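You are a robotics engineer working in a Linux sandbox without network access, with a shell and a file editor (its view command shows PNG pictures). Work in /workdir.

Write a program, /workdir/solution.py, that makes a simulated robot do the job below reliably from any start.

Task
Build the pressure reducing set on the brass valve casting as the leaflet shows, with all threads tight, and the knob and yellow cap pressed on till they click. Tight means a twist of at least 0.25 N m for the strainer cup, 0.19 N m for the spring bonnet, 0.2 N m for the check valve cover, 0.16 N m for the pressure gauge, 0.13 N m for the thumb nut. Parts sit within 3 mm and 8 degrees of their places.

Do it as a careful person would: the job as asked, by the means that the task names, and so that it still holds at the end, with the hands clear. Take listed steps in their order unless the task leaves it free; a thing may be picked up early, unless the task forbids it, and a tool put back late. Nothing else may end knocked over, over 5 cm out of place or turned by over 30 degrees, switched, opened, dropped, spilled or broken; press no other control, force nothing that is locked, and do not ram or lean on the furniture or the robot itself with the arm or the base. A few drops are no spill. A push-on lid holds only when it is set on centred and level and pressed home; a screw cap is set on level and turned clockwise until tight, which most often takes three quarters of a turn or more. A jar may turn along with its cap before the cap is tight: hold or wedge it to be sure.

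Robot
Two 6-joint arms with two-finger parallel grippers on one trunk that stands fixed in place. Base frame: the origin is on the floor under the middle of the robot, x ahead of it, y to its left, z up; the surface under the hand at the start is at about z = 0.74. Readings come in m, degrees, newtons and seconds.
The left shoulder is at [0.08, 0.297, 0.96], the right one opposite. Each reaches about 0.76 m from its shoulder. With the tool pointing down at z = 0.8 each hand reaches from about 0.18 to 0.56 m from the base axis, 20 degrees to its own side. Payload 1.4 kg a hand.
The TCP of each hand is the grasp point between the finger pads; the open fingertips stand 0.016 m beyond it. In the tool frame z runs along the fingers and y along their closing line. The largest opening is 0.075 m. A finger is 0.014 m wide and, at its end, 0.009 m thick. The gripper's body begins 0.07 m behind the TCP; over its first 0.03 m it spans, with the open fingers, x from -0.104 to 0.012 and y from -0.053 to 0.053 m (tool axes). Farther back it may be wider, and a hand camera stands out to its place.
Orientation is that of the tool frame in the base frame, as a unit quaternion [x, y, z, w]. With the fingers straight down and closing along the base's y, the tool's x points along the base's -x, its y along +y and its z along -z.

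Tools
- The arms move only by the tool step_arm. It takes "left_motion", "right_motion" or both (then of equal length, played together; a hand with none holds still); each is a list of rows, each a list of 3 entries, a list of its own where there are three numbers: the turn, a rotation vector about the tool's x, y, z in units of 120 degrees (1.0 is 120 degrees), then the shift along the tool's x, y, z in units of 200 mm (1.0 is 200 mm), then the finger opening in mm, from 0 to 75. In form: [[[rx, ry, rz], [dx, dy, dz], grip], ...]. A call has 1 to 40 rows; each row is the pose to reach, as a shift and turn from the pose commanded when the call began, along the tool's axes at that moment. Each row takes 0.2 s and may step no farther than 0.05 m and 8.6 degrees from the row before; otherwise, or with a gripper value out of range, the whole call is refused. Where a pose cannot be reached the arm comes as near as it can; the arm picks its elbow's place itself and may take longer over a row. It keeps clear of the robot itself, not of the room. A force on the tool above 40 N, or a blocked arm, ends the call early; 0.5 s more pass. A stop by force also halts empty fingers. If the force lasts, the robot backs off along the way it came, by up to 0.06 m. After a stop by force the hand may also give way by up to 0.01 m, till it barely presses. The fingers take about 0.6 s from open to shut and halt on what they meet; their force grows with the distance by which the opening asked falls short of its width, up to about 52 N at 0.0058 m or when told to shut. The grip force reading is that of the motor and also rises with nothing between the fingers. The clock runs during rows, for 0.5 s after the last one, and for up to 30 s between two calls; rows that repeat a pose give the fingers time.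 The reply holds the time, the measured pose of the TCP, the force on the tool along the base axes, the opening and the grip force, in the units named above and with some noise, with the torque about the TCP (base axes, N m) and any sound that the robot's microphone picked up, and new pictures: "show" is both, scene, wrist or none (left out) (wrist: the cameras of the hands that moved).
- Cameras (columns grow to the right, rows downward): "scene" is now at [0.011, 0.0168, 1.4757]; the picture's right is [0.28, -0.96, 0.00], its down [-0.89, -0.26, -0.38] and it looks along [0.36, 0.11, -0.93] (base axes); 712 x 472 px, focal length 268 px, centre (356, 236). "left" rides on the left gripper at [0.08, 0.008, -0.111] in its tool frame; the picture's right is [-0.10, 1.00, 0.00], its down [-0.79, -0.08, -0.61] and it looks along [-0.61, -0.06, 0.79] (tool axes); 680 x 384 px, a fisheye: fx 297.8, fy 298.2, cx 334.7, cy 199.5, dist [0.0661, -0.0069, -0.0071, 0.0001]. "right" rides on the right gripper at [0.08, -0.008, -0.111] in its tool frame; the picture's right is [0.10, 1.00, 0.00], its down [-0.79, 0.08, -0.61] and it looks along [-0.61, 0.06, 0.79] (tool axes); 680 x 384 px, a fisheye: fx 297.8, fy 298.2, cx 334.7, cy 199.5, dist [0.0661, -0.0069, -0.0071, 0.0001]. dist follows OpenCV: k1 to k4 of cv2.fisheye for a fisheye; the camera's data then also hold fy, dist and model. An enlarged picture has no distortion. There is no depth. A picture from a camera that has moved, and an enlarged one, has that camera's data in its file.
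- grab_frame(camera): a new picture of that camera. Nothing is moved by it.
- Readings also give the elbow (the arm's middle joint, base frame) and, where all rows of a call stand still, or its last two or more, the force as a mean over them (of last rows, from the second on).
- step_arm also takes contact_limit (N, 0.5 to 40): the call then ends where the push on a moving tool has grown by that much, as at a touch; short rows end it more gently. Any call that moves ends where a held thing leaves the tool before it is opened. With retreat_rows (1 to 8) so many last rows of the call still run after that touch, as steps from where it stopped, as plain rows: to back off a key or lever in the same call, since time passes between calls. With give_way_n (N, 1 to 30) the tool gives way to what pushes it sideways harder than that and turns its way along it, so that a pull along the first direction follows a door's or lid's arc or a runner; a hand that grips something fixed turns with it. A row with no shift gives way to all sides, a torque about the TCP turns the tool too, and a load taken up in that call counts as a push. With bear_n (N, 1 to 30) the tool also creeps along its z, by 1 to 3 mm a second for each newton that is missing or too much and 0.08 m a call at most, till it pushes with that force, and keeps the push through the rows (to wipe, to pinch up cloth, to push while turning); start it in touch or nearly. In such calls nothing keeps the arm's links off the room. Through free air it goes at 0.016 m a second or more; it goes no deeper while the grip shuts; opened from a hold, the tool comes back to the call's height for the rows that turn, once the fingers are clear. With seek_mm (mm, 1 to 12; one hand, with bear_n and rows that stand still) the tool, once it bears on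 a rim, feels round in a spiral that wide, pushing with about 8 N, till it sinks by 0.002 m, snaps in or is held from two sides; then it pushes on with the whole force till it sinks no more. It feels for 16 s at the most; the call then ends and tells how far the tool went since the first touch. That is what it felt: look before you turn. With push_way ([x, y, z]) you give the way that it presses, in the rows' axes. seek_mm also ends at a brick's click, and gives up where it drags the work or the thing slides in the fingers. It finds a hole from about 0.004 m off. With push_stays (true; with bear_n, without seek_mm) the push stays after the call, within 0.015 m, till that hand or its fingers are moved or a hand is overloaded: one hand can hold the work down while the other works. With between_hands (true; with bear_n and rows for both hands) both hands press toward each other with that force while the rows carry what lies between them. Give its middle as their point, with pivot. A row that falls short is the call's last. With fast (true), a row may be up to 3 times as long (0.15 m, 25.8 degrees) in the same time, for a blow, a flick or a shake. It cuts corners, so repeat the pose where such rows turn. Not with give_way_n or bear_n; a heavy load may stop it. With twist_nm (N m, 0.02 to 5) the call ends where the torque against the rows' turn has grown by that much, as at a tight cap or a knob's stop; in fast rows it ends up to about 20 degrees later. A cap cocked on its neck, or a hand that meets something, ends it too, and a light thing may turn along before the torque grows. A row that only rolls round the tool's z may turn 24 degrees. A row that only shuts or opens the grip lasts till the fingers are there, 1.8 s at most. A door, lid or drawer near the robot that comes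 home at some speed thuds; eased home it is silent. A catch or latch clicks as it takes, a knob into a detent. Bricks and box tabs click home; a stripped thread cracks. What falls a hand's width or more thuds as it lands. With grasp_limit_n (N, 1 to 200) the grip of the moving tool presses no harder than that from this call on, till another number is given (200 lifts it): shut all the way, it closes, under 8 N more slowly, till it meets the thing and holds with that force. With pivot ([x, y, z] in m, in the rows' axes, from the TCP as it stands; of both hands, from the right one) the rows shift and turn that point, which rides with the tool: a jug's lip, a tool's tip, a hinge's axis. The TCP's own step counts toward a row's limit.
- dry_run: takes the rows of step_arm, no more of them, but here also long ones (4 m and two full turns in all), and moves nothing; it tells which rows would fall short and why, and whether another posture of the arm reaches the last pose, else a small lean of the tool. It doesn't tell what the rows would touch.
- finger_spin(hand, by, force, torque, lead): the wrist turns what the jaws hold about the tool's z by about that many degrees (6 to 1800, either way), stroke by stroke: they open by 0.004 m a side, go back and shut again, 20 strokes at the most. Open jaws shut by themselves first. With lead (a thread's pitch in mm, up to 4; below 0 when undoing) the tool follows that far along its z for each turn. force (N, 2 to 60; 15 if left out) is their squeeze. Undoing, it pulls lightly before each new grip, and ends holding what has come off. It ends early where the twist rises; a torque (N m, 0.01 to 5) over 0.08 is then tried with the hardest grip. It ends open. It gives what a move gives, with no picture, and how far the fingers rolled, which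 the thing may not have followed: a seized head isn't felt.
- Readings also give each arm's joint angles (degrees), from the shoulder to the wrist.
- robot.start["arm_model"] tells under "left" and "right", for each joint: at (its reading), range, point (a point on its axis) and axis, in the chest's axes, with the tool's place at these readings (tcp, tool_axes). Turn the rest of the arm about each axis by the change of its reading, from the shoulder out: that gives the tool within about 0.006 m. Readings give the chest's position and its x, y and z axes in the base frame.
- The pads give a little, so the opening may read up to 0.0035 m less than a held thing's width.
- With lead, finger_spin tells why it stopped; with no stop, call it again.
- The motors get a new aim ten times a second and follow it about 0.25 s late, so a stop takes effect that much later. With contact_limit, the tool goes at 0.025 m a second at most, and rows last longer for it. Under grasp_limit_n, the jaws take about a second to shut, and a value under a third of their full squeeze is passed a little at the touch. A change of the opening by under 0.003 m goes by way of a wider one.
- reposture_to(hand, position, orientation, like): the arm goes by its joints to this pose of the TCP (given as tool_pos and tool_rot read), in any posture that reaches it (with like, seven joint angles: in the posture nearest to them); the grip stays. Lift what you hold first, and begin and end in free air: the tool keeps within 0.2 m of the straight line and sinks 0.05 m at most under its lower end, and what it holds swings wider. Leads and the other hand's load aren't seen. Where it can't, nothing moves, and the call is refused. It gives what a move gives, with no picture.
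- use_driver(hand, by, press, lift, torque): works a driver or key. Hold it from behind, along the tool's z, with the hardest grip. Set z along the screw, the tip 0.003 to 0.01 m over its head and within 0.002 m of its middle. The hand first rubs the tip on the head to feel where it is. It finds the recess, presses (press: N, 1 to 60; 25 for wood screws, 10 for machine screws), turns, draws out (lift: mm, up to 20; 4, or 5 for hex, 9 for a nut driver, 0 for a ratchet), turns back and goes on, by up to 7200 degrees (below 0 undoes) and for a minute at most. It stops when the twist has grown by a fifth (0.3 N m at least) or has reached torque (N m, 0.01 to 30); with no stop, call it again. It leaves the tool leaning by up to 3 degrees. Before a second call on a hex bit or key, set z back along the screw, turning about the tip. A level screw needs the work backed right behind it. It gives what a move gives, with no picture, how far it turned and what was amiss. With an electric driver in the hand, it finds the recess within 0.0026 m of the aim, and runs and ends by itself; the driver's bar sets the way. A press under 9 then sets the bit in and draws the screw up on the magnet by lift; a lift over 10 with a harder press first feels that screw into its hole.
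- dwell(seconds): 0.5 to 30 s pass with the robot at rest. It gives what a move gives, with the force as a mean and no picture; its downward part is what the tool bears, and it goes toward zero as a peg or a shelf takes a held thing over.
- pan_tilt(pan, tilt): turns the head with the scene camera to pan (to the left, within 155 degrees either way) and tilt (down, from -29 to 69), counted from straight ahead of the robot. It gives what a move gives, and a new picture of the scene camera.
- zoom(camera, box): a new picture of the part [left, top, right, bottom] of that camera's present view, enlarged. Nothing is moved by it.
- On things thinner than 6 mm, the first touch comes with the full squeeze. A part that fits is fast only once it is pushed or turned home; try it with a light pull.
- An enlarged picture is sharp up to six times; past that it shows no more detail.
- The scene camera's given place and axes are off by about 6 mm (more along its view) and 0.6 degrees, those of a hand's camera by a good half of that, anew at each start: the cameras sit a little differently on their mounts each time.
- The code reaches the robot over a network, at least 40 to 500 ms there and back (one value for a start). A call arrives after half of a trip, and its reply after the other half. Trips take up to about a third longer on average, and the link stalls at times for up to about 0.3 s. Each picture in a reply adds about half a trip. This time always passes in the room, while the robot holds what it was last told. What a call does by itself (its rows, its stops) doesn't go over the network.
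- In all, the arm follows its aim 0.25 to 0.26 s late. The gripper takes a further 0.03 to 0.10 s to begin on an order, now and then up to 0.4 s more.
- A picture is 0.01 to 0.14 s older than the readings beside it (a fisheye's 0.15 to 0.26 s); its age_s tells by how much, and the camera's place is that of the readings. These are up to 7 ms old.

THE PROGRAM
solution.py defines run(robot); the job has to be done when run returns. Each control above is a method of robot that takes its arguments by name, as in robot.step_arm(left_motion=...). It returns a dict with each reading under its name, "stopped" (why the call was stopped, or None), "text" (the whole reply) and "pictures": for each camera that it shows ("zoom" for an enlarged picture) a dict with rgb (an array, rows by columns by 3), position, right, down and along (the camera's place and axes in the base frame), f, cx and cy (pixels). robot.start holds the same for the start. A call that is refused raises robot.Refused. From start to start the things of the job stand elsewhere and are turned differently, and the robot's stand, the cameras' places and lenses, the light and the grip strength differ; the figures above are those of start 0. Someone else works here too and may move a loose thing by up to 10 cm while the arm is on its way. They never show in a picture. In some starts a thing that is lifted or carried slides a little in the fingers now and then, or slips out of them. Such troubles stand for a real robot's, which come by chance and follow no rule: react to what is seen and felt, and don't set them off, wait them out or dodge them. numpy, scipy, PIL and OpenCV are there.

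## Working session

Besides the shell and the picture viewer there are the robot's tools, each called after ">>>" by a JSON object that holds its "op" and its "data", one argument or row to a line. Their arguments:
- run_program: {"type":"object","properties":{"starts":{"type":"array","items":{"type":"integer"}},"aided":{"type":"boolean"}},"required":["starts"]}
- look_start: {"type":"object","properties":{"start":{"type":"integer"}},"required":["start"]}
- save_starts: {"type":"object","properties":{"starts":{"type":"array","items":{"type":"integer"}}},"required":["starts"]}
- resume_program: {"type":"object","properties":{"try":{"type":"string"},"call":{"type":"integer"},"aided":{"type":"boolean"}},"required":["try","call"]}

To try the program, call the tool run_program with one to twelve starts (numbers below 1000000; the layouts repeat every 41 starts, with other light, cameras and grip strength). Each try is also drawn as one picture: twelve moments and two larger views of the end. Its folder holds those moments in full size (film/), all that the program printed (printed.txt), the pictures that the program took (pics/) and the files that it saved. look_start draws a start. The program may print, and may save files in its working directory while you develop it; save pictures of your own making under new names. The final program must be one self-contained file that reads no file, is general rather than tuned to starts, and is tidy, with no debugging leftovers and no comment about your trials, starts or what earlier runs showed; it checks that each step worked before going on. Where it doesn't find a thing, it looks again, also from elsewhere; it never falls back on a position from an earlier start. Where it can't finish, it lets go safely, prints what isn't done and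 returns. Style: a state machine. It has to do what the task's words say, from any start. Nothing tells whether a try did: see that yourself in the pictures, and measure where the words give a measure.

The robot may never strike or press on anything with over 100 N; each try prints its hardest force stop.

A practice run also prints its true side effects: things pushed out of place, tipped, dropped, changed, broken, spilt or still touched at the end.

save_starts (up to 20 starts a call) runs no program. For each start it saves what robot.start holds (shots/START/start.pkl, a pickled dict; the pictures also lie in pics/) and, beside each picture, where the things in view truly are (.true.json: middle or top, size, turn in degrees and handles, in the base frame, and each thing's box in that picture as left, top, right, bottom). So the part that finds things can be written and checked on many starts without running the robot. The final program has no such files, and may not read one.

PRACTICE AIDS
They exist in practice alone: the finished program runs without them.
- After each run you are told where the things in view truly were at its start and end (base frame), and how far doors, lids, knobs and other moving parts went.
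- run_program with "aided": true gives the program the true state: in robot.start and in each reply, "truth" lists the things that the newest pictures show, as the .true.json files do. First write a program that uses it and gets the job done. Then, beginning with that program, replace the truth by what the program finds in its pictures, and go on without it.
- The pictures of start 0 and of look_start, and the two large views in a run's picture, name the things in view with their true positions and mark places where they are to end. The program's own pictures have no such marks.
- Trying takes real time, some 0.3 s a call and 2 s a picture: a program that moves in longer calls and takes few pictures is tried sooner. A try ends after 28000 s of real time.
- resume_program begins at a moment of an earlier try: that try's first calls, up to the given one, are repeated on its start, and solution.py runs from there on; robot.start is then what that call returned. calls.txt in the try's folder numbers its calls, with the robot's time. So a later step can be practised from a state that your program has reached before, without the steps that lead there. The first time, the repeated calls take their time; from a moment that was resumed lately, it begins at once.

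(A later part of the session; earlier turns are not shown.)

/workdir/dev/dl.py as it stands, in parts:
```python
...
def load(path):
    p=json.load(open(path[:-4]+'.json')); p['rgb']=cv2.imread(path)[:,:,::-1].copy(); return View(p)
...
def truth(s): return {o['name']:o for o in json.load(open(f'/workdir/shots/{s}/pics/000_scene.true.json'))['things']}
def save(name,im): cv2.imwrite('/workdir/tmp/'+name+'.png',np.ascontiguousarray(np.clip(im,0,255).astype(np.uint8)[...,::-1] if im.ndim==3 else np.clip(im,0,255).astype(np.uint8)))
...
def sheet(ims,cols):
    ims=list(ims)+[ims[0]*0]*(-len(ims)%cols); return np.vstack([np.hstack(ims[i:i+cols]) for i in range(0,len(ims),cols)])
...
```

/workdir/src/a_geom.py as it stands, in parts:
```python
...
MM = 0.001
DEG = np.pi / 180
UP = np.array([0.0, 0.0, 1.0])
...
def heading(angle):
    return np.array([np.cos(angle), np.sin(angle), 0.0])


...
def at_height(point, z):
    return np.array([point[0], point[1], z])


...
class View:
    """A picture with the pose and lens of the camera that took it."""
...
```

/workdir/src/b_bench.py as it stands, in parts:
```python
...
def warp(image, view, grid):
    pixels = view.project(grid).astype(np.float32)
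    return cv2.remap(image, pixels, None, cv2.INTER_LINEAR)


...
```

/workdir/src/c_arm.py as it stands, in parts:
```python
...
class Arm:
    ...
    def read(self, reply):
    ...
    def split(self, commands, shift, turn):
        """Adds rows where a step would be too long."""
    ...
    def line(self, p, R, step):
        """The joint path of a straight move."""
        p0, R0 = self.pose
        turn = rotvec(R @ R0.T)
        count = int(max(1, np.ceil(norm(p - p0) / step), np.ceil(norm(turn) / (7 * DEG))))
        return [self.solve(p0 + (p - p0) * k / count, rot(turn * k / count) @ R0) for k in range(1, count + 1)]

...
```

```bash
cd /workdir && cat src/h_rig.py dev/x_close.py dev/dl.py build.py mont.py; ls runs/008_start1
```

```text
# ---------------------------------------------------------------- cameras and arms together

def tool_down(yaw):
    return rot_z(yaw) @ DOWN


class Rig:
    """The robot with its cameras, calibrated against the bench."""

    def __init__(self, robot):
        self.robot = robot
        self.arms = {hand: Arm(robot, hand) for hand in SIDE}
        self.rise, self.tilt = 0.0, np.eye(3)
        self.overview = self.board = self.mat = None

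    def park(self, hand):
        self.arms[hand].play_path([inverse(hand, np.array([0.1, 0.6 * SIDE[hand], 1.0]),
                                           tool_down(60 * DEG * SIDE[hand]))], fast=True)

    def head_zoom(self, point):
        centre = self.overview.project(point)
        half = self.overview.size / 12
        centre = np.clip(centre, half, self.overview.size - half)
        reply = self.robot.zoom(camera="scene", box=np.r_[centre - half, centre + half].tolist())
        view = View(reply["pictures"]["zoom"])
        return view.posed(view.p + UP * self.rise, self.tilt @ view.R)

    def survey(self):
        for hand in SIDE:
            self.park(hand)
        self.overview = View(self.robot.pan_tilt(pan=0, tilt=62)["pictures"]["scene"])
        tiles = [self.head_zoom(np.array([x, y, 0.76])) for x in (0.25, 0.43, 0.62)
                 for y in (0.40, 0.14, -0.12, -0.38)]
        self.board, self.rise, self.tilt = fit_board(tiles)
        tiles = [v.posed(v.p + UP * self.rise, self.tilt @ v.R) for v in tiles]
        self.mat = MatMap(tiles)
        return tiles

    def hand_view(self, hand, searches=(5, 3)):
        """A wide picture from a hand, which also refines what is known of that hand's pose."""
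        arm = self.arms[hand]
        raw = View(self.robot.grab_frame(camera=hand)["pictures"][hand])
        guess = arm.place_camera(raw)
        located = self.mat.locate(guess, searches)
        if located:
            arm.learn(guess, *located)
        return arm.place_camera(raw), bool(located)

    def hand_zoom(self, hand, wide, point, half):
        """An enlarged picture round a point; wide is any wide view from the hand's present pose."""
        centre = wide.project(point)
        size = max(half * wide.scale(point), 57)
        centre = np.clip(centre, size, wide.size - size)
        reply = self.robot.zoom(camera=hand, box=np.r_[centre - size, centre + size].tolist())
        return self.arms[hand].place_camera(View(reply["pictures"]["zoom"]))

    def calibrate(self, hand):
        arm, side, found = self.arms[hand], SIDE[hand], 0
        for x, y, z, yaw, pitch in ((0.38, 0.40, 0.94, 0, 0), (0.36, 0.36, 0.93, 70, 0),
                                    (0.38, 0.30, 0.93, -70, 0), (0.44, 0.30, 0.94, 0, -25),
                                    (0.33, 0.08, 0.93, -40, 0)):
            R = rot_z(yaw * side * DEG) @ rot([0, pitch * DEG, 0]) @ DOWN
            arm.play_path([arm.solve(np.array([x, y * side, z]), R)], fast=True)
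            found += self.hand_view(hand, (36, 8, 3) if found < 3 else (14, 5, 3))[1]
        return found

import pickle, time
np.set_printoptions(precision=2,suppress=True,linewidth=200)
def keep(store,name,v):
    cv2.imwrite(name+'.png',v.rgb[:,:,::-1]); store[name]=dict(position=v.p,right=v.R[:,0],down=v.R[:,1],along=v.R[:,2],f=v.f[0],fy=v.f[1],cx=v.centre[0],cy=v.centre[1],**({} if v.dist is None else dict(dist=v.dist,model='fisheye')))
def look(arm,X,dist,elev,az):
    d=np.cos(elev)*heading(az)-np.sin(elev)*UP
    R=rot_z(az)@rot([0,-(52.5*DEG-elev),0])@DOWN
    p=X-dist*d-R@arm.mount_p
    return p,R
def run(robot):
    rig=Rig(robot); tiles=rig.survey(); S={}
    T={o['name']:np.array(o['centre']) for o in robot.start['truth']}
    off=rig.board.centre-(T['strainer mesh']-[0.1,0.14,0]); off[2]=0; print('off',off*1000)
    T={k:v+off for k,v in T.items()}; S['T']=T
    T['gauge']=tiles[6].on_plane(best(tiles,[0.365,-0.075]),0.76) if 0 else np.array([0.362,-0.078,0.761])+off
    T['nut']=np.array([0.548,-0.09,0.747])+off
    c=T.pop('valve casting'); u=heading(86*DEG)
    for k,s in enumerate((-0.11,-0.045,0.01,0.06,0.115)): T[f'cast{k}']=at_height(c+s*u,0.79)
    for hand in ('left','right'):
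        arm=rig.arms[hand]; print(hand,rig.calibrate(hand),arm.model.x[:6]/DEG)
        for n,X in sorted(T.items(),key=lambda kv:kv[1][1]):
            if (X[1]>0.03)!=(hand=='left'): continue
            az=azimuth(X-base_of(hand))
            for j,(el,da,dist) in enumerate(((30,0,0.30),(75,0,0.25)) if n.startswith('cast') else ((30,0,0.30),)):
                try:
                    p,R=look(arm,X,dist,el*DEG,az+da*DEG)
                    try: q=arm.solve(p,R)
                    except Trouble:
                        p,R=look(arm,X,dist,45*DEG if el<50 else 62*DEG,az+da*DEG); q=arm.solve(p,R)
                    arm.play_path([q],fast=True)
                except Trouble as e: print(n,e); continue
                e0=(arm.pose[0]-p)*1000; errs=[]
                for i in range(3 if n.startswith('c') else 0):
                    arm.play_path([arm.solve(p,R)]); errs.append((arm.pose[0]-p)*1000)
                b=arm.pose; w,ok=rig.hand_view(hand); a=arm.pose
                print(n,ok,'learn',(a[0]-b[0])*1000,rotvec(a[1]@b[1].T)/DEG,'move',e0,*errs)
                keep(S,n.replace(' ','_')+str(j),rig.hand_zoom(hand,w,X,0.045))
        rig.park(hand)
    L,Rr=rig.arms['left'],rig.arms['right']; X=np.array([0.33,-0.15,0.9])
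    Rr.play_path([Rr.solve(X,tool_down(0))],fast=True)
    p,R=look(L,X+[0,0,0.12],0.47,0,-90*DEG); L.play_path([L.solve(p,R)],fast=True)
    for j,(yaw,g) in enumerate(((0,75),(90,75),(90,20),(-45,40))):
        Rr.play_path([Rr.solve(X,tool_down(yaw*DEG))]*4,grip=g)
        w,ok=rig.hand_view('left'); keep(S,f'gw{j}',w); keep(S,f'gz{j}',rig.hand_zoom('left',w,X+[0,0,0.03],0.06)); S[f'gp{j}']=Rr.pose
        keep(S,f'gs{j}',rig.head_zoom(X+[0,0,0.05]))
    pickle.dump(S,open('S.pkl','wb'))
"""dev loader: executes the src modules into one namespace"""
import glob, json, pickle, os, sys, time
os.environ.setdefault('OMP_NUM_THREADS','1'); os.environ.setdefault('OPENBLAS_NUM_THREADS','1')
for _f in sorted(glob.glob('/workdir/src/[a-y]_*.py')):
    exec(compile(open(_f).read(),_f,'exec'))
np.set_printoptions(precision=2,suppress=True,linewidth=200)
def load(path):
    p=json.load(open(path[:-4]+'.json')); p['rgb']=cv2.imread(path)[:,:,::-1].copy(); return View(p)
def survey_dir(s):
    return '/workdir/runs/005_start1' if s==1 else (f'/workdir/runs/006_start{s}' if 2<=s<=9 else f'/workdir/runs/007_start{s}')
def tiles(s): return [load(f) for f in sorted(glob.glob(survey_dir(s)+'/pics/*zoom.png'))[:12]]
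def truth(s): return {o['name']:o for o in json.load(open(f'/workdir/shots/{s}/pics/000_scene.true.json'))['things']}
def save(name,im): cv2.imwrite('/workdir/tmp/'+name+'.png',np.ascontiguousarray(np.clip(im,0,255).astype(np.uint8)[...,::-1] if im.ndim==3 else np.clip(im,0,255).astype(np.uint8)))
def crop(view,centre,half,size=300,pts=None,label=None):
    c=view.project(np.array(centre)); k=size/(2*half*view.scale(np.array(centre)))
    M=np.array([[k,0,size/2-k*c[0]],[0,k,size/2-k*c[1]]]); im=cv2.warpAffine(view.rgb,M,(size,size),flags=cv2.INTER_CUBIC)
    if pts is not None:
        for u in (view.project(pts)-c)*k+size/2: cv2.circle(im,(int(u[0]*16),int(u[1]*16)),10,(255,0,255),-1,cv2.LINE_AA,4)
    if label: cv2.putText(im,label,(2,12),0,0.4,(255,255,0),1)
    return im
def sheet(ims,cols):
    ims=list(ims)+[ims[0]*0]*(-len(ims)%cols); return np.vstack([np.hstack(ims[i:i+cols]) for i in range(0,len(ims),cols)])
def best_tile(T,X): return max(T,key=lambda v:np.min(np.minimum(v.project(np.array(X)),v.size-v.project(np.array(X)))))
"""build.py [dev files...]: src/* (+ dev additions) -> solution.py"""
import glob,sys
parts=sorted(glob.glob('/workdir/src/[a-z]_*.py'))+sys.argv[1:]
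open('/workdir/solution.py','w').write(''.join(open(f).read() for f in parts))
compile(open('/workdir/solution.py').read(),'solution.py','exec')
import sys
from PIL import Image, ImageDraw
def mont(files,out,cols=2,scale=1.0,label=True):
    ims=[Image.open(f).convert('RGB') for f in files]
    ims=[i.resize((int(i.width*scale),int(i.height*scale)),Image.LANCZOS) for i in ims]
    w=max(i.width for i in ims);h=max(i.height for i in ims)
    rows=(len(ims)+cols-1)//cols
    M=Image.new('RGB',(w*cols,h*rows))
    d=ImageDraw.Draw(M)
    for k,i in enumerate(ims):
        M.paste(i,((k%cols)*w,(k//cols)*h))
        if label: d.text(((k%cols)*w+2,(k//cols)*h+2),files[k].split('/')[-1][:-4],fill=(255,255,0))
    M.save(out)
if __name__=='__main__':
    mont(sys.argv[4:],sys.argv[1],int(sys.argv[2]),float(sys.argv[3]))
S.pkl
calls.txt
cast00.png
cast01.png
cast10.png
cast11.png
cast20.png
cast21.png
cast30.png
cast31.png
cast40.png
cast41.png
check_valve0.png
check_valve_cover0.png
coil_spring0.png
cup_seal0.png
diaphragm0.png
fibre_washer0.png
film
film.png
gauge0.png
gs0.png
gs1.png
gs2.png
gs3.png
gw0.png
gw1.png
gw2.png
gw3.png
gz0.png
gz1.png
gz2.png
gz3.png
nut0.png
pics
printed.txt
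reducer_cartridge0.png
setting_knob0.png
slip_ring0.png
solution.py
spring_bonnet0.png
spring_plate0.png
stop_lever0.png
strainer_cup0.png
strainer_mesh0.png
test_point_cap0.png
```

```bash
cd /workdir/runs/008_start1 && python3 ../../mont.py ../../tmp/parts_a.png 3 0.7 check_valve0.png check_valve_cover0.png coil_spring0.png cup_seal0.png diaphragm0.png fibre_washer0.png gauge0.png nut0.png reducer_cartridge0.png && python3 ../../mont.py ../../tmp/parts_b.png 3 0.7 setting_knob0.png slip_ring0.png spring_bonnet0.png spring_plate0.png stop_lever0.png strainer_cup0.png strainer_mesh0.png test_point_cap0.png && python3 ../../mont.py ../../tmp/cast_a.png 3 0.7 cast00.png cast10.png cast20.png cast30.png cast40.png cast01.png  cast11.png cast21.png cast31.png; cat printed.txt | head -50
```

```text
off [8.25 3.54 0.  ]
left 5 [ 0.14  0.78  0.4   0.52 -0.37 -2.33]
strainer cup True learn [0.2  0.61 0.03] [0.16 0.01 0.  ] move [ 4.02 -1.12 -3.55]
fibre washer True learn [ 1.73  1.17 -0.24] [ 0.03 -0.04  0.28] move [-2.18 -3.15 -3.8 ]
check valve True learn [ 0.53 -1.26  1.53] [ 0.1  -0.34 -0.41] move [ 0.21 -2.65 -0.44] [-3.57  2.69 -3.54] [2.6  0.17 2.15] [-1.64  2.02 -3.26]
stop lever True learn [-1.3   0.65 -1.44] [0.06 0.17 0.07] move [ 36.95 -25.74   2.16]
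test point cap True learn [ 0.06 -0.02 -0.07] [0.02 0.01 0.01] move [ 85.61 -37.16  18.67]
diaphragm True learn [ 1.1  -0.64  0.95] [-0.07 -0.08 -0.06] move [ 4.46 -3.47  0.32]
spring bonnet True learn [-0.35  0.08 -0.44] [0.05 0.17 0.03] move [-1.47 -0.59 -4.73]
strainer mesh True learn [-0.49  0.49  0.04] [-0.   -0.03  0.04] move [-1.71  1.02 -0.24]
cup seal True learn [-0.07  0.67  0.09] [-0.03 -0.04  0.13] move [-1.01 -2.73  3.61] [ 0.23 -1.7  -0.25] [2.17 1.6  2.9 ] [4.43 0.89 3.81]
coil spring True learn [-0.23  0.02 -0.19] [0.01 0.11 0.01] move [66.94  0.88 -4.16] [65.9  1.  -3.9] [65.83  1.   -3.9 ] [65.85  1.19 -3.79]
reducer cartridge True learn [ 0.7  -0.08  0.02] [-0.01 -0.01 -0.01] move [ 4.06 -3.4   0.19]
setting knob True learn [-0.59  0.87 -0.15] [-0.    0.03  0.12] move [ 4.91 -0.19  1.31]
slip ring True learn [ 2.56 -0.28  0.3 ] [-0.05  0.02 -0.12] move [ 5.33 -0.82  2.69]
right 5 [ 0.71 -0.07  0.74 -0.2  -1.35  2.16]
cast0 True learn [ 0.26 -0.76 -0.54] [ 0.03  0.23 -0.23] move [ 2.91 -2.63 -2.99] [ 0.71 -0.29  1.41] [ 1.12 -0.56 -2.37] [ 0.41 -0.19  0.93]
cast0 True learn [ 1.3  -0.88 -0.56] [ 0.04 -0.2  -0.14] move [-0.4   0.28  0.13] [1.26 0.18 0.14] [-1.05 -0.61  1.06] [-2.2   0.03 -0.51]
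cast1 True learn [ 0.33 -0.35  0.88] [ 0.03 -0.1  -0.12] move [ 1.56 -0.9   4.52] [-1.97  0.15 -1.53] [-0.5  -0.3  -2.73] [ 2.61 -0.52  2.55]
cast1 True learn [ 0.64 -0.22 -0.77] [ 0.04 -0.04 -0.08] move [-0.9  -2.18  0.1 ] [ 2.72 -0.11  0.19] [ 1.64  1.17 -0.99] [-0.57  0.06  0.71]
cast2 True learn [ 0.04  0.08 -0.16] [-0.05  0.08  0.18] move [ 1.31 -1.01 -1.5 ] [0.19 0.31 0.58] [0.38 1.94 1.6 ] [-2.33 -1.35 -2.29]
cast2 True learn [ 0.92  0.15 -0.7 ] [ 0.04 -0.08  0.02] move [-2.59  1.42  1.58] [3.32 0.05 0.24] [-2.4  -0.05 -1.6 ] [ 1.45 -0.51 -0.09]
check valve cover True learn [-0.26 -0.41 -0.01] [-0.01 -0.02 -0.09] move [16.4   2.04 13.65] [17.66  3.33 14.85] [17.66  3.42 14.86] [17.57  3.42 14.76]
cast3 True learn [ 0.34 -0.52 -0.18] [-0.13  0.02  0.04] move [ 2.09  2.61 -3.24] [ 0.11  0.94 -2.73] [-0.83  0.17  0.19] [ 0.29  0.09 -4.16]
cast3 True learn [ 0.2  -1.1  -0.47] [-0.15 -0.02 -0.07] move [-3.03  2.45 -1.83] [ 2.97 -0.2   3.67] [ 0.09 -0.68 -1.46] [1.59 1.55 3.63]
nut True learn [ 2.22 -0.23 -0.21] [ 0.08  0.13 -0.16] move [ 4.25 -1.09  2.41]
cast4 True learn [-1.34 -0.    0.79] [-0.04 -0.12  0.05] move [ 2.72 -0.19  4.53] [-6.73 -2.95 -6.2 ] [-1.51  0.57 -3.  ] [0.2  0.43 1.67]
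cast4 True learn [ 0.05 -0.37 -0.86] [-0.13 -0.01  0.01] move [-2.38 -0.2  -5.57] [0.88 0.58 2.71] [1.3  0.85 1.62] [1.03 0.53 1.06]
gauge True learn [-1.79 -1.29 -1.08] [-0.17  0.25 -0.  ] move [-7.88  5.05 -5.21]
spring plate True learn [1.4  0.19 1.27] [ 0.13 -0.13 -0.01] move [-1.01 -1.64 -6.05]
```

View /workdir/tmp/parts_a.png

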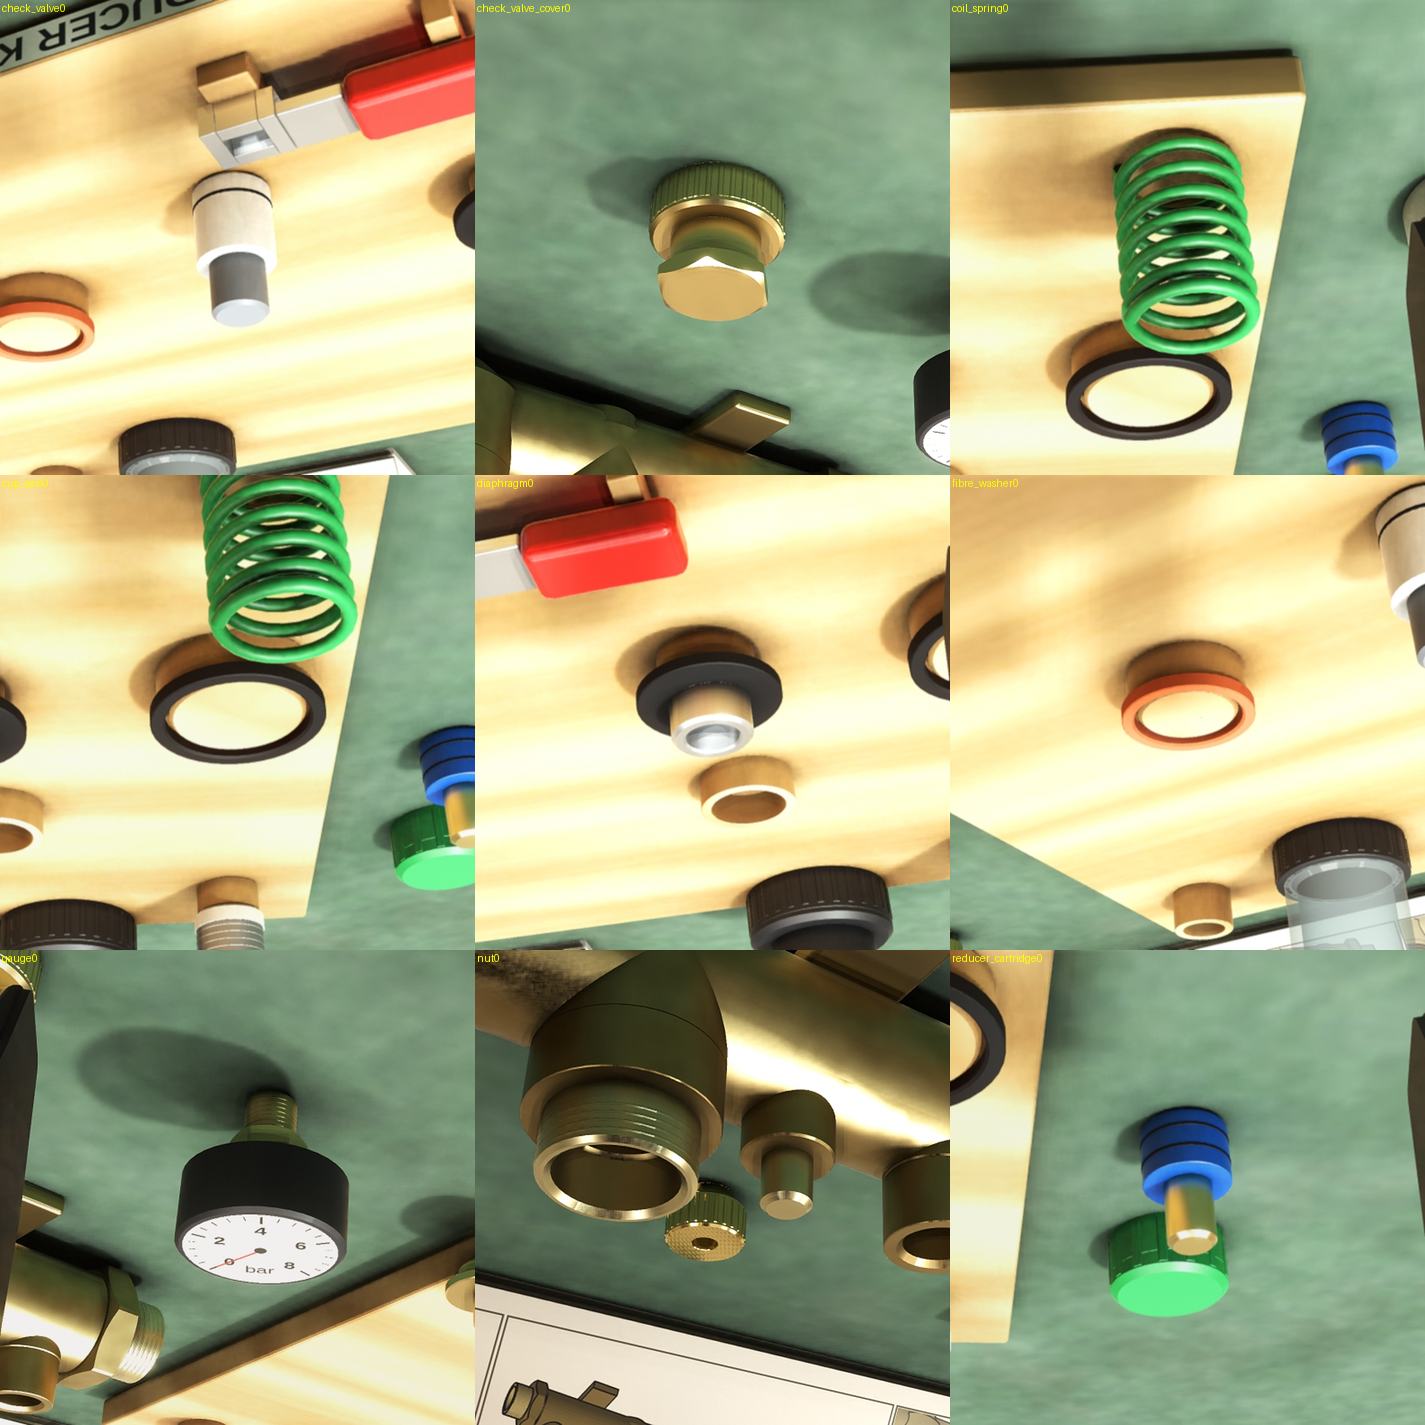

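View /workdir/tmp/parts_b.png

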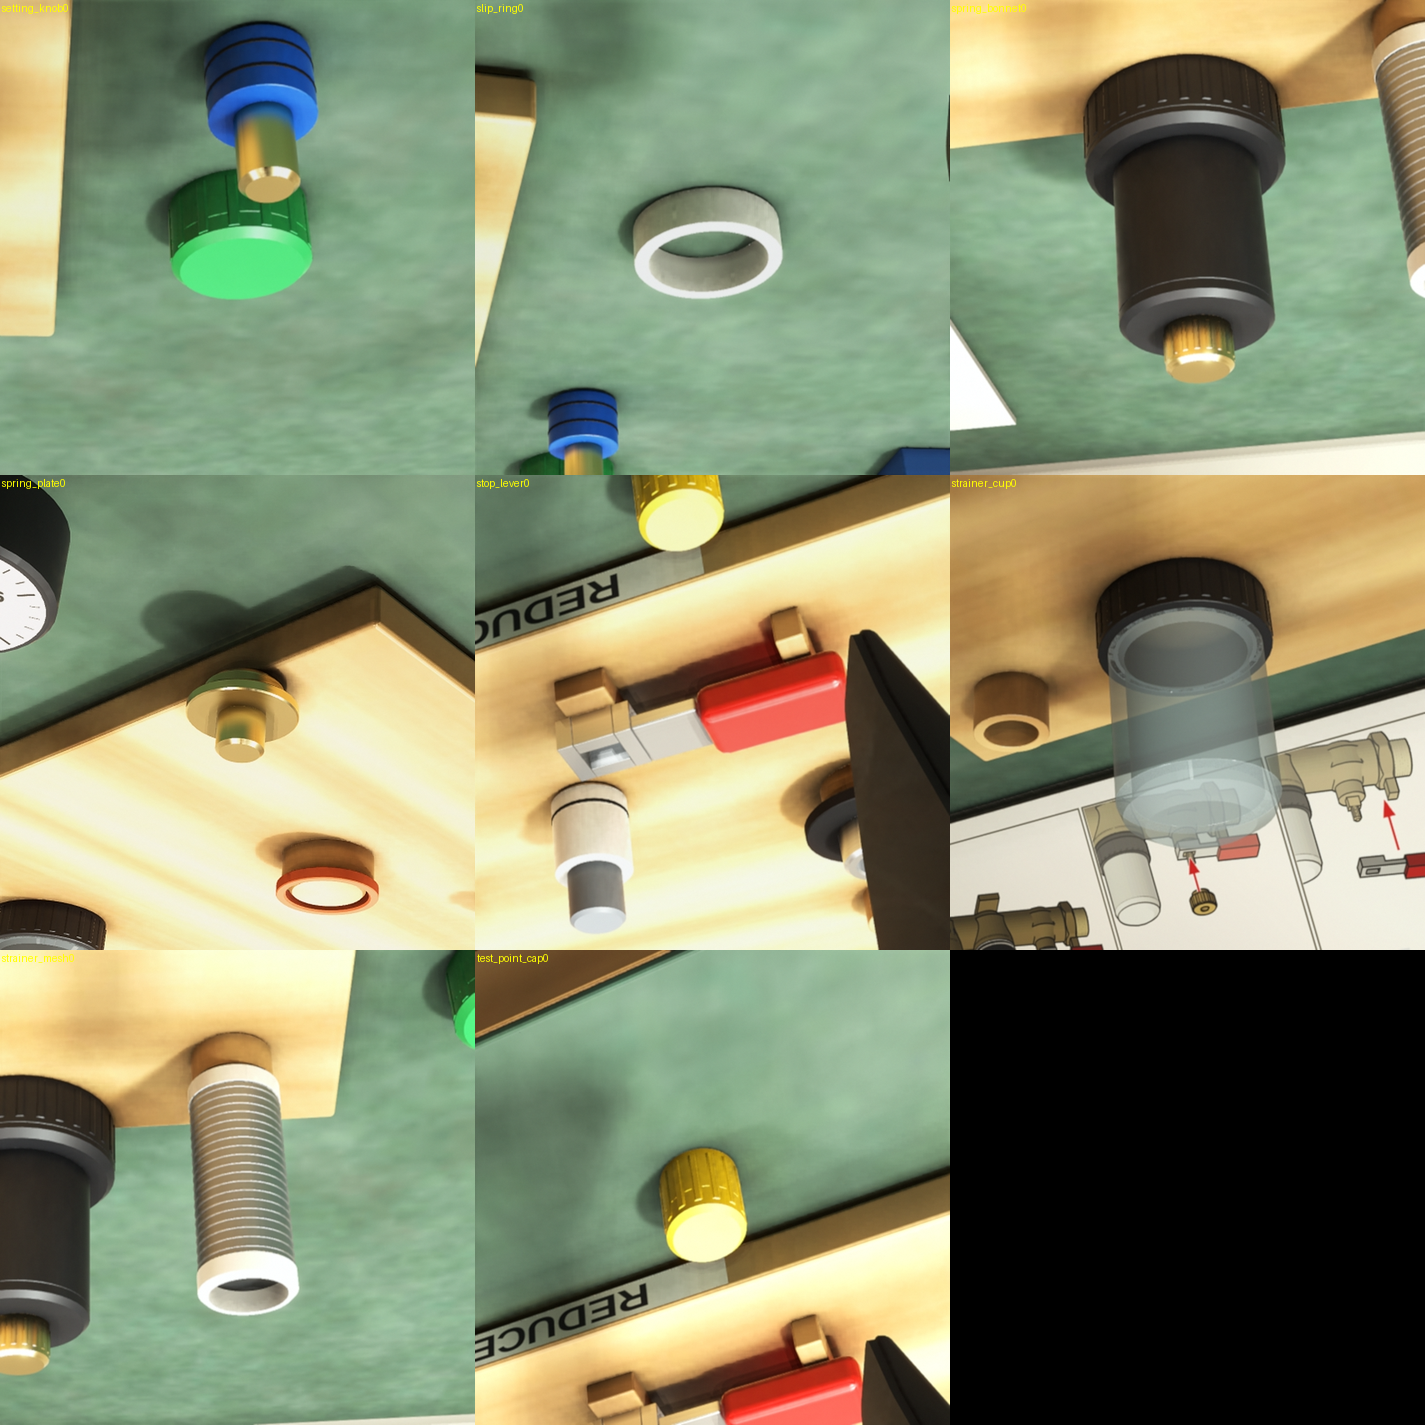

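View /workdir/tmp/cast_a.png

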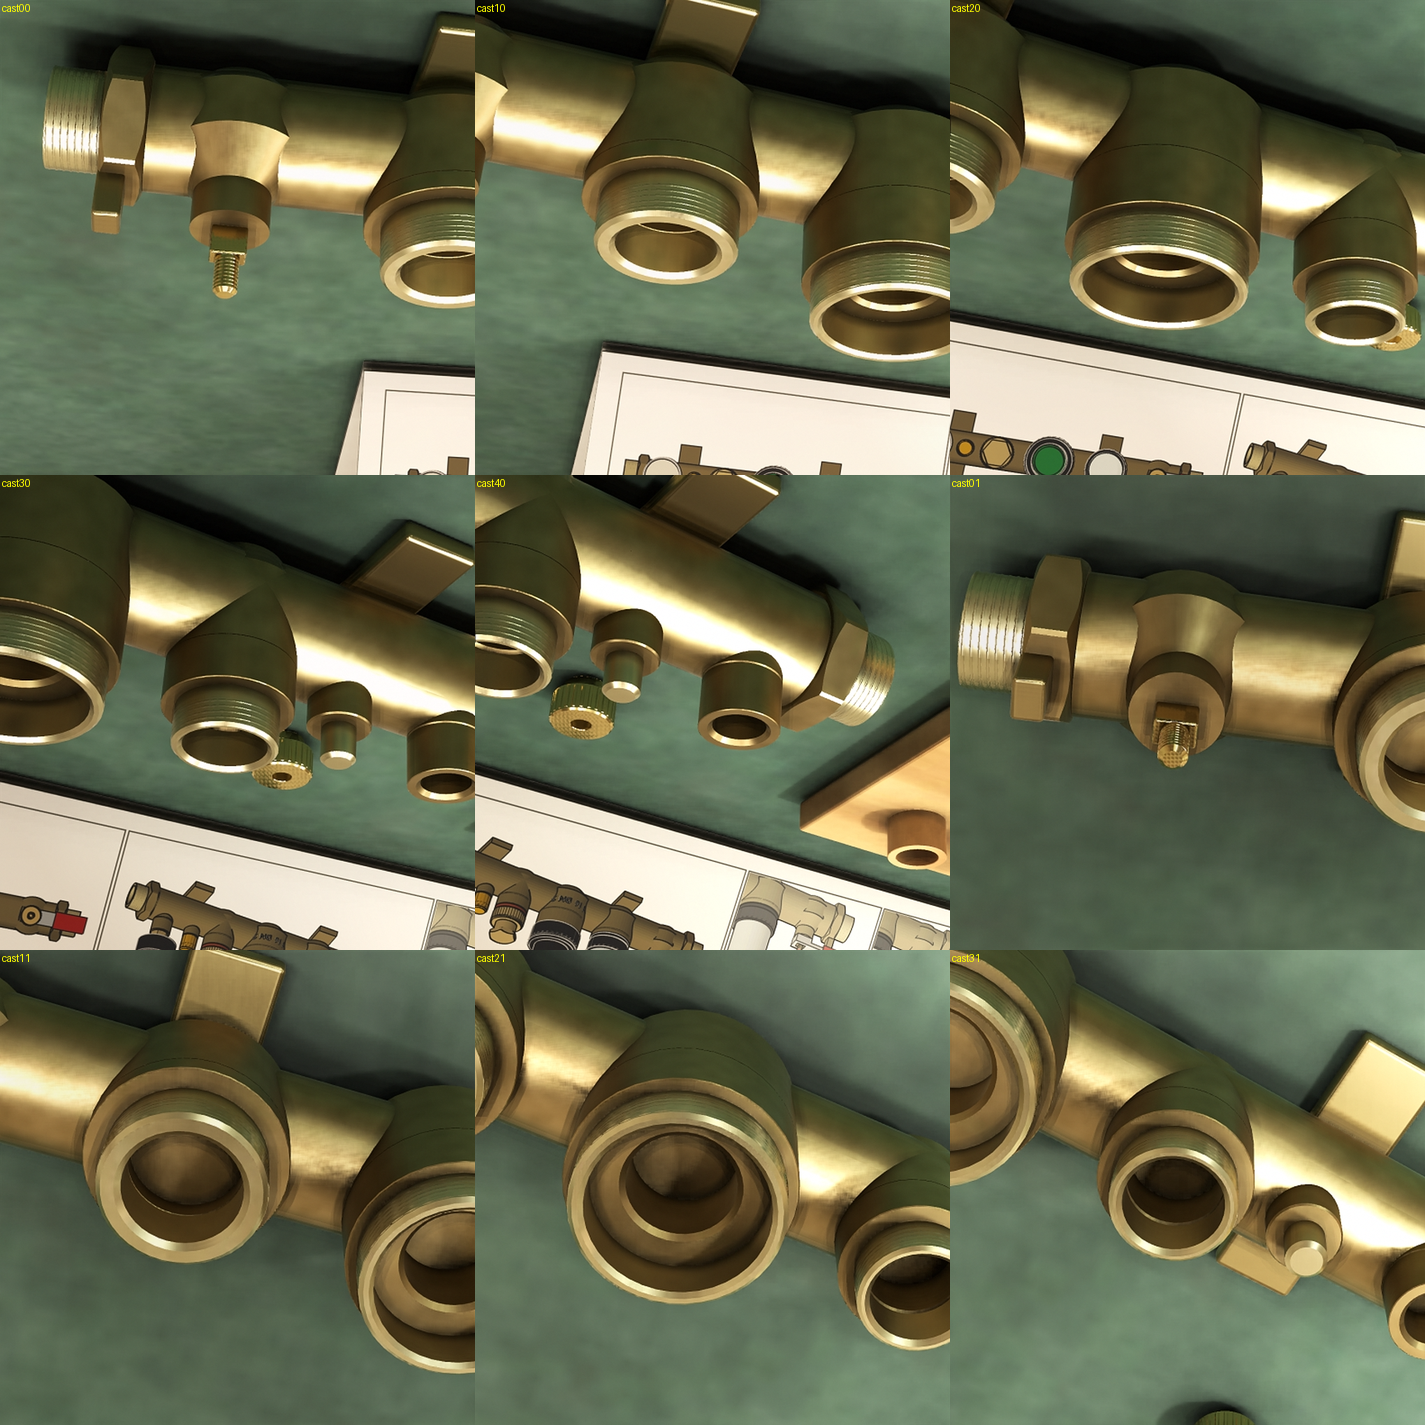

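```bash
cd /workdir/runs/008_start1 && python3 ../../mont.py ../../tmp/grip_a.png 4 0.55 gz0.png gz1.png gz2.png gz3.png gw0.png gw1.png gw2.png gw3.png gs0.png gs1.png gs2.png gs3.png
```

```text
(no output)
```

View /workdir/tmp/grip_a.png

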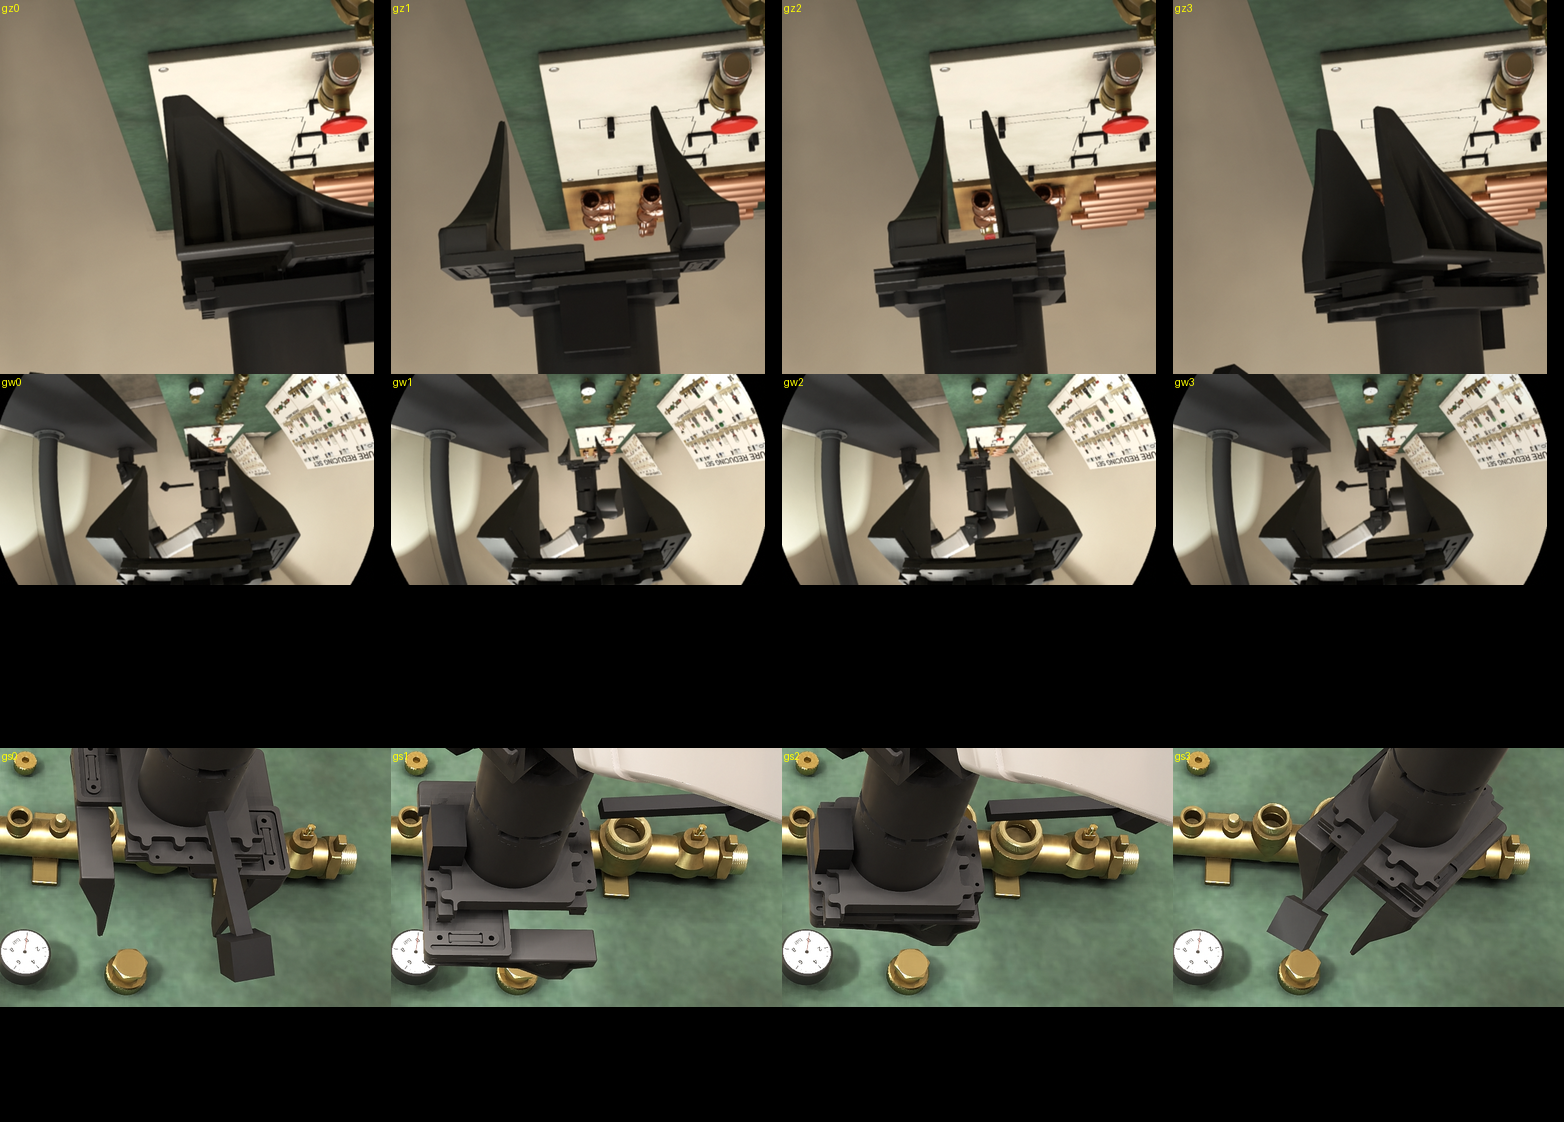

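```bash
cd /workdir && cat > dev/m1.py <<'EOF'
exec(open('/workdir/dev/dl.py').read())
D='/workdir/runs/008_start1/'
S=pickle.load(open(D+'S.pkl','rb'))
def V(n): return View(dict(S[n],rgb=cv2.imread(D+n+'.png')[:,:,::-1]))
def rect(v,o,a,b,ra,rb,k=6,gamma=0.6,step=10):
    A=np.arange(ra[0]*k,ra[1]*k)/k; B=np.arange(rb[1]*k,rb[0]*k,-1)/k
    G=o+MM*(A[None,:,None]*a+B[:,None,None]*b)
    im=(255*(warp(v.rgb,v,G)/255.)**gamma).astype(np.uint8).copy(); ov=im.copy()
    for x in range(int(np.ceil(ra[0]/step)*step),ra[1],step):
        c=int((x-ra[0])*k); cv2.line(ov,(c,0),(c,im.shape[0]),(0,255,255),1); cv2.putText(im,str(x),(c+2,12),0,0.4,(255,255,0),1);cv2.putText(ov,str(x),(c+2,12),0,0.4,(255,255,0),1)
    for y in range(int(np.ceil(rb[0]/step)*step),rb[1],step):
        c=int((rb[1]-y)*k); cv2.line(ov,(0,c),(im.shape[1],c),(0,255,255),1); cv2.putText(im,str(y),(2,c-2),0,0.4,(255,255,0),1);cv2.putText(ov,str(y),(2,c-2),0,0.4,(255,255,0),1)
    return cv2.addWeighted(im,0.7,ov,0.3,0)
if __name__=='__main__':
    p,R=S['gp0']; v=V('gz0'); print(R.T@(v.p-p))
    a=rect(v,p+R[:,1]*0.042*np.sign((v.p-p)@R[:,1]),R[:,0],-R[:,2],(-110,30),(-25,115),5)
    p,R=S['gp2']; v=V('gz2'); print(R.T@(v.p-p))
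    b=rect(v,p,R[:,1],-R[:,2],(-70,70),(-25,115),5)
    p,R=S['gp1']; v=V('gz1'); print(R.T@(v.p-p))
    c=rect(v,p,R[:,1],-R[:,2],(-70,70),(-25,115),5)
    save('grip_r',np.hstack([a,b,c]))
EOF
python3 dev/m1.py
```

```text
[-0.01  0.47 -0.12]
[-0.47 -0.   -0.12]
[-0.47 -0.   -0.12]
```

View /workdir/tmp/grip_r.png

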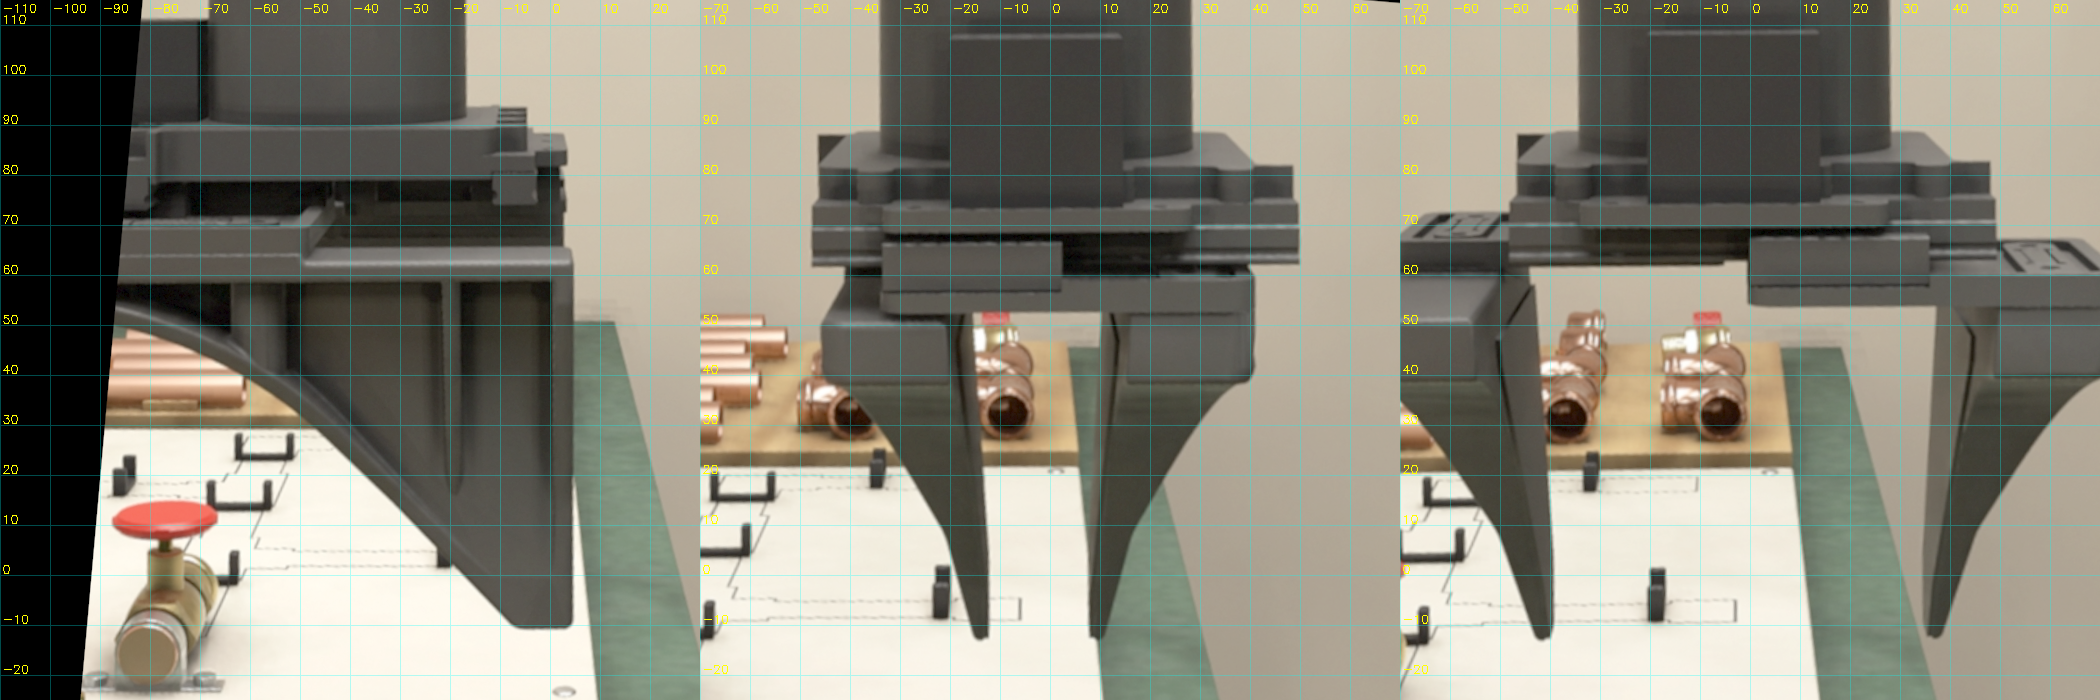

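```bash
cd /workdir && cat > dev/m2.py <<'EOF'
exec(open('/workdir/dev/m1.py').read().split("if __name__")[0])
T=truth(1); c=T['valve casting']; print(c)
c0=S['T']['cast2']-0.01*heading(86*DEG); u=heading(c['yaw']*DEG if 'yaw' in c else 86*DEG); print(c0)
o=at_height(c0,0.74)
ims=[]
for n,s in (('cast00',-125),('cast10',-55),('cast20',0),('cast30',60),('cast40',115)):
    ims.append(rect(V(n),o,u,UP,(s-45,s+45),(0,80),7,0.7,5))
save('cast_r',sheet(ims,3))
EOF
python3 dev/m2.py
```

```text
{'name': 'valve casting', 'centre': [0.465, -0.198, 0.773], 'size': [0.325, 0.072, 0.066], 'yaw': 86.0, 'tilt': 0, 'foot_top_z': [0.74, 0.806], 'box': [364, 213, 480, 244]}
[ 0.47 -0.19  0.79]
```

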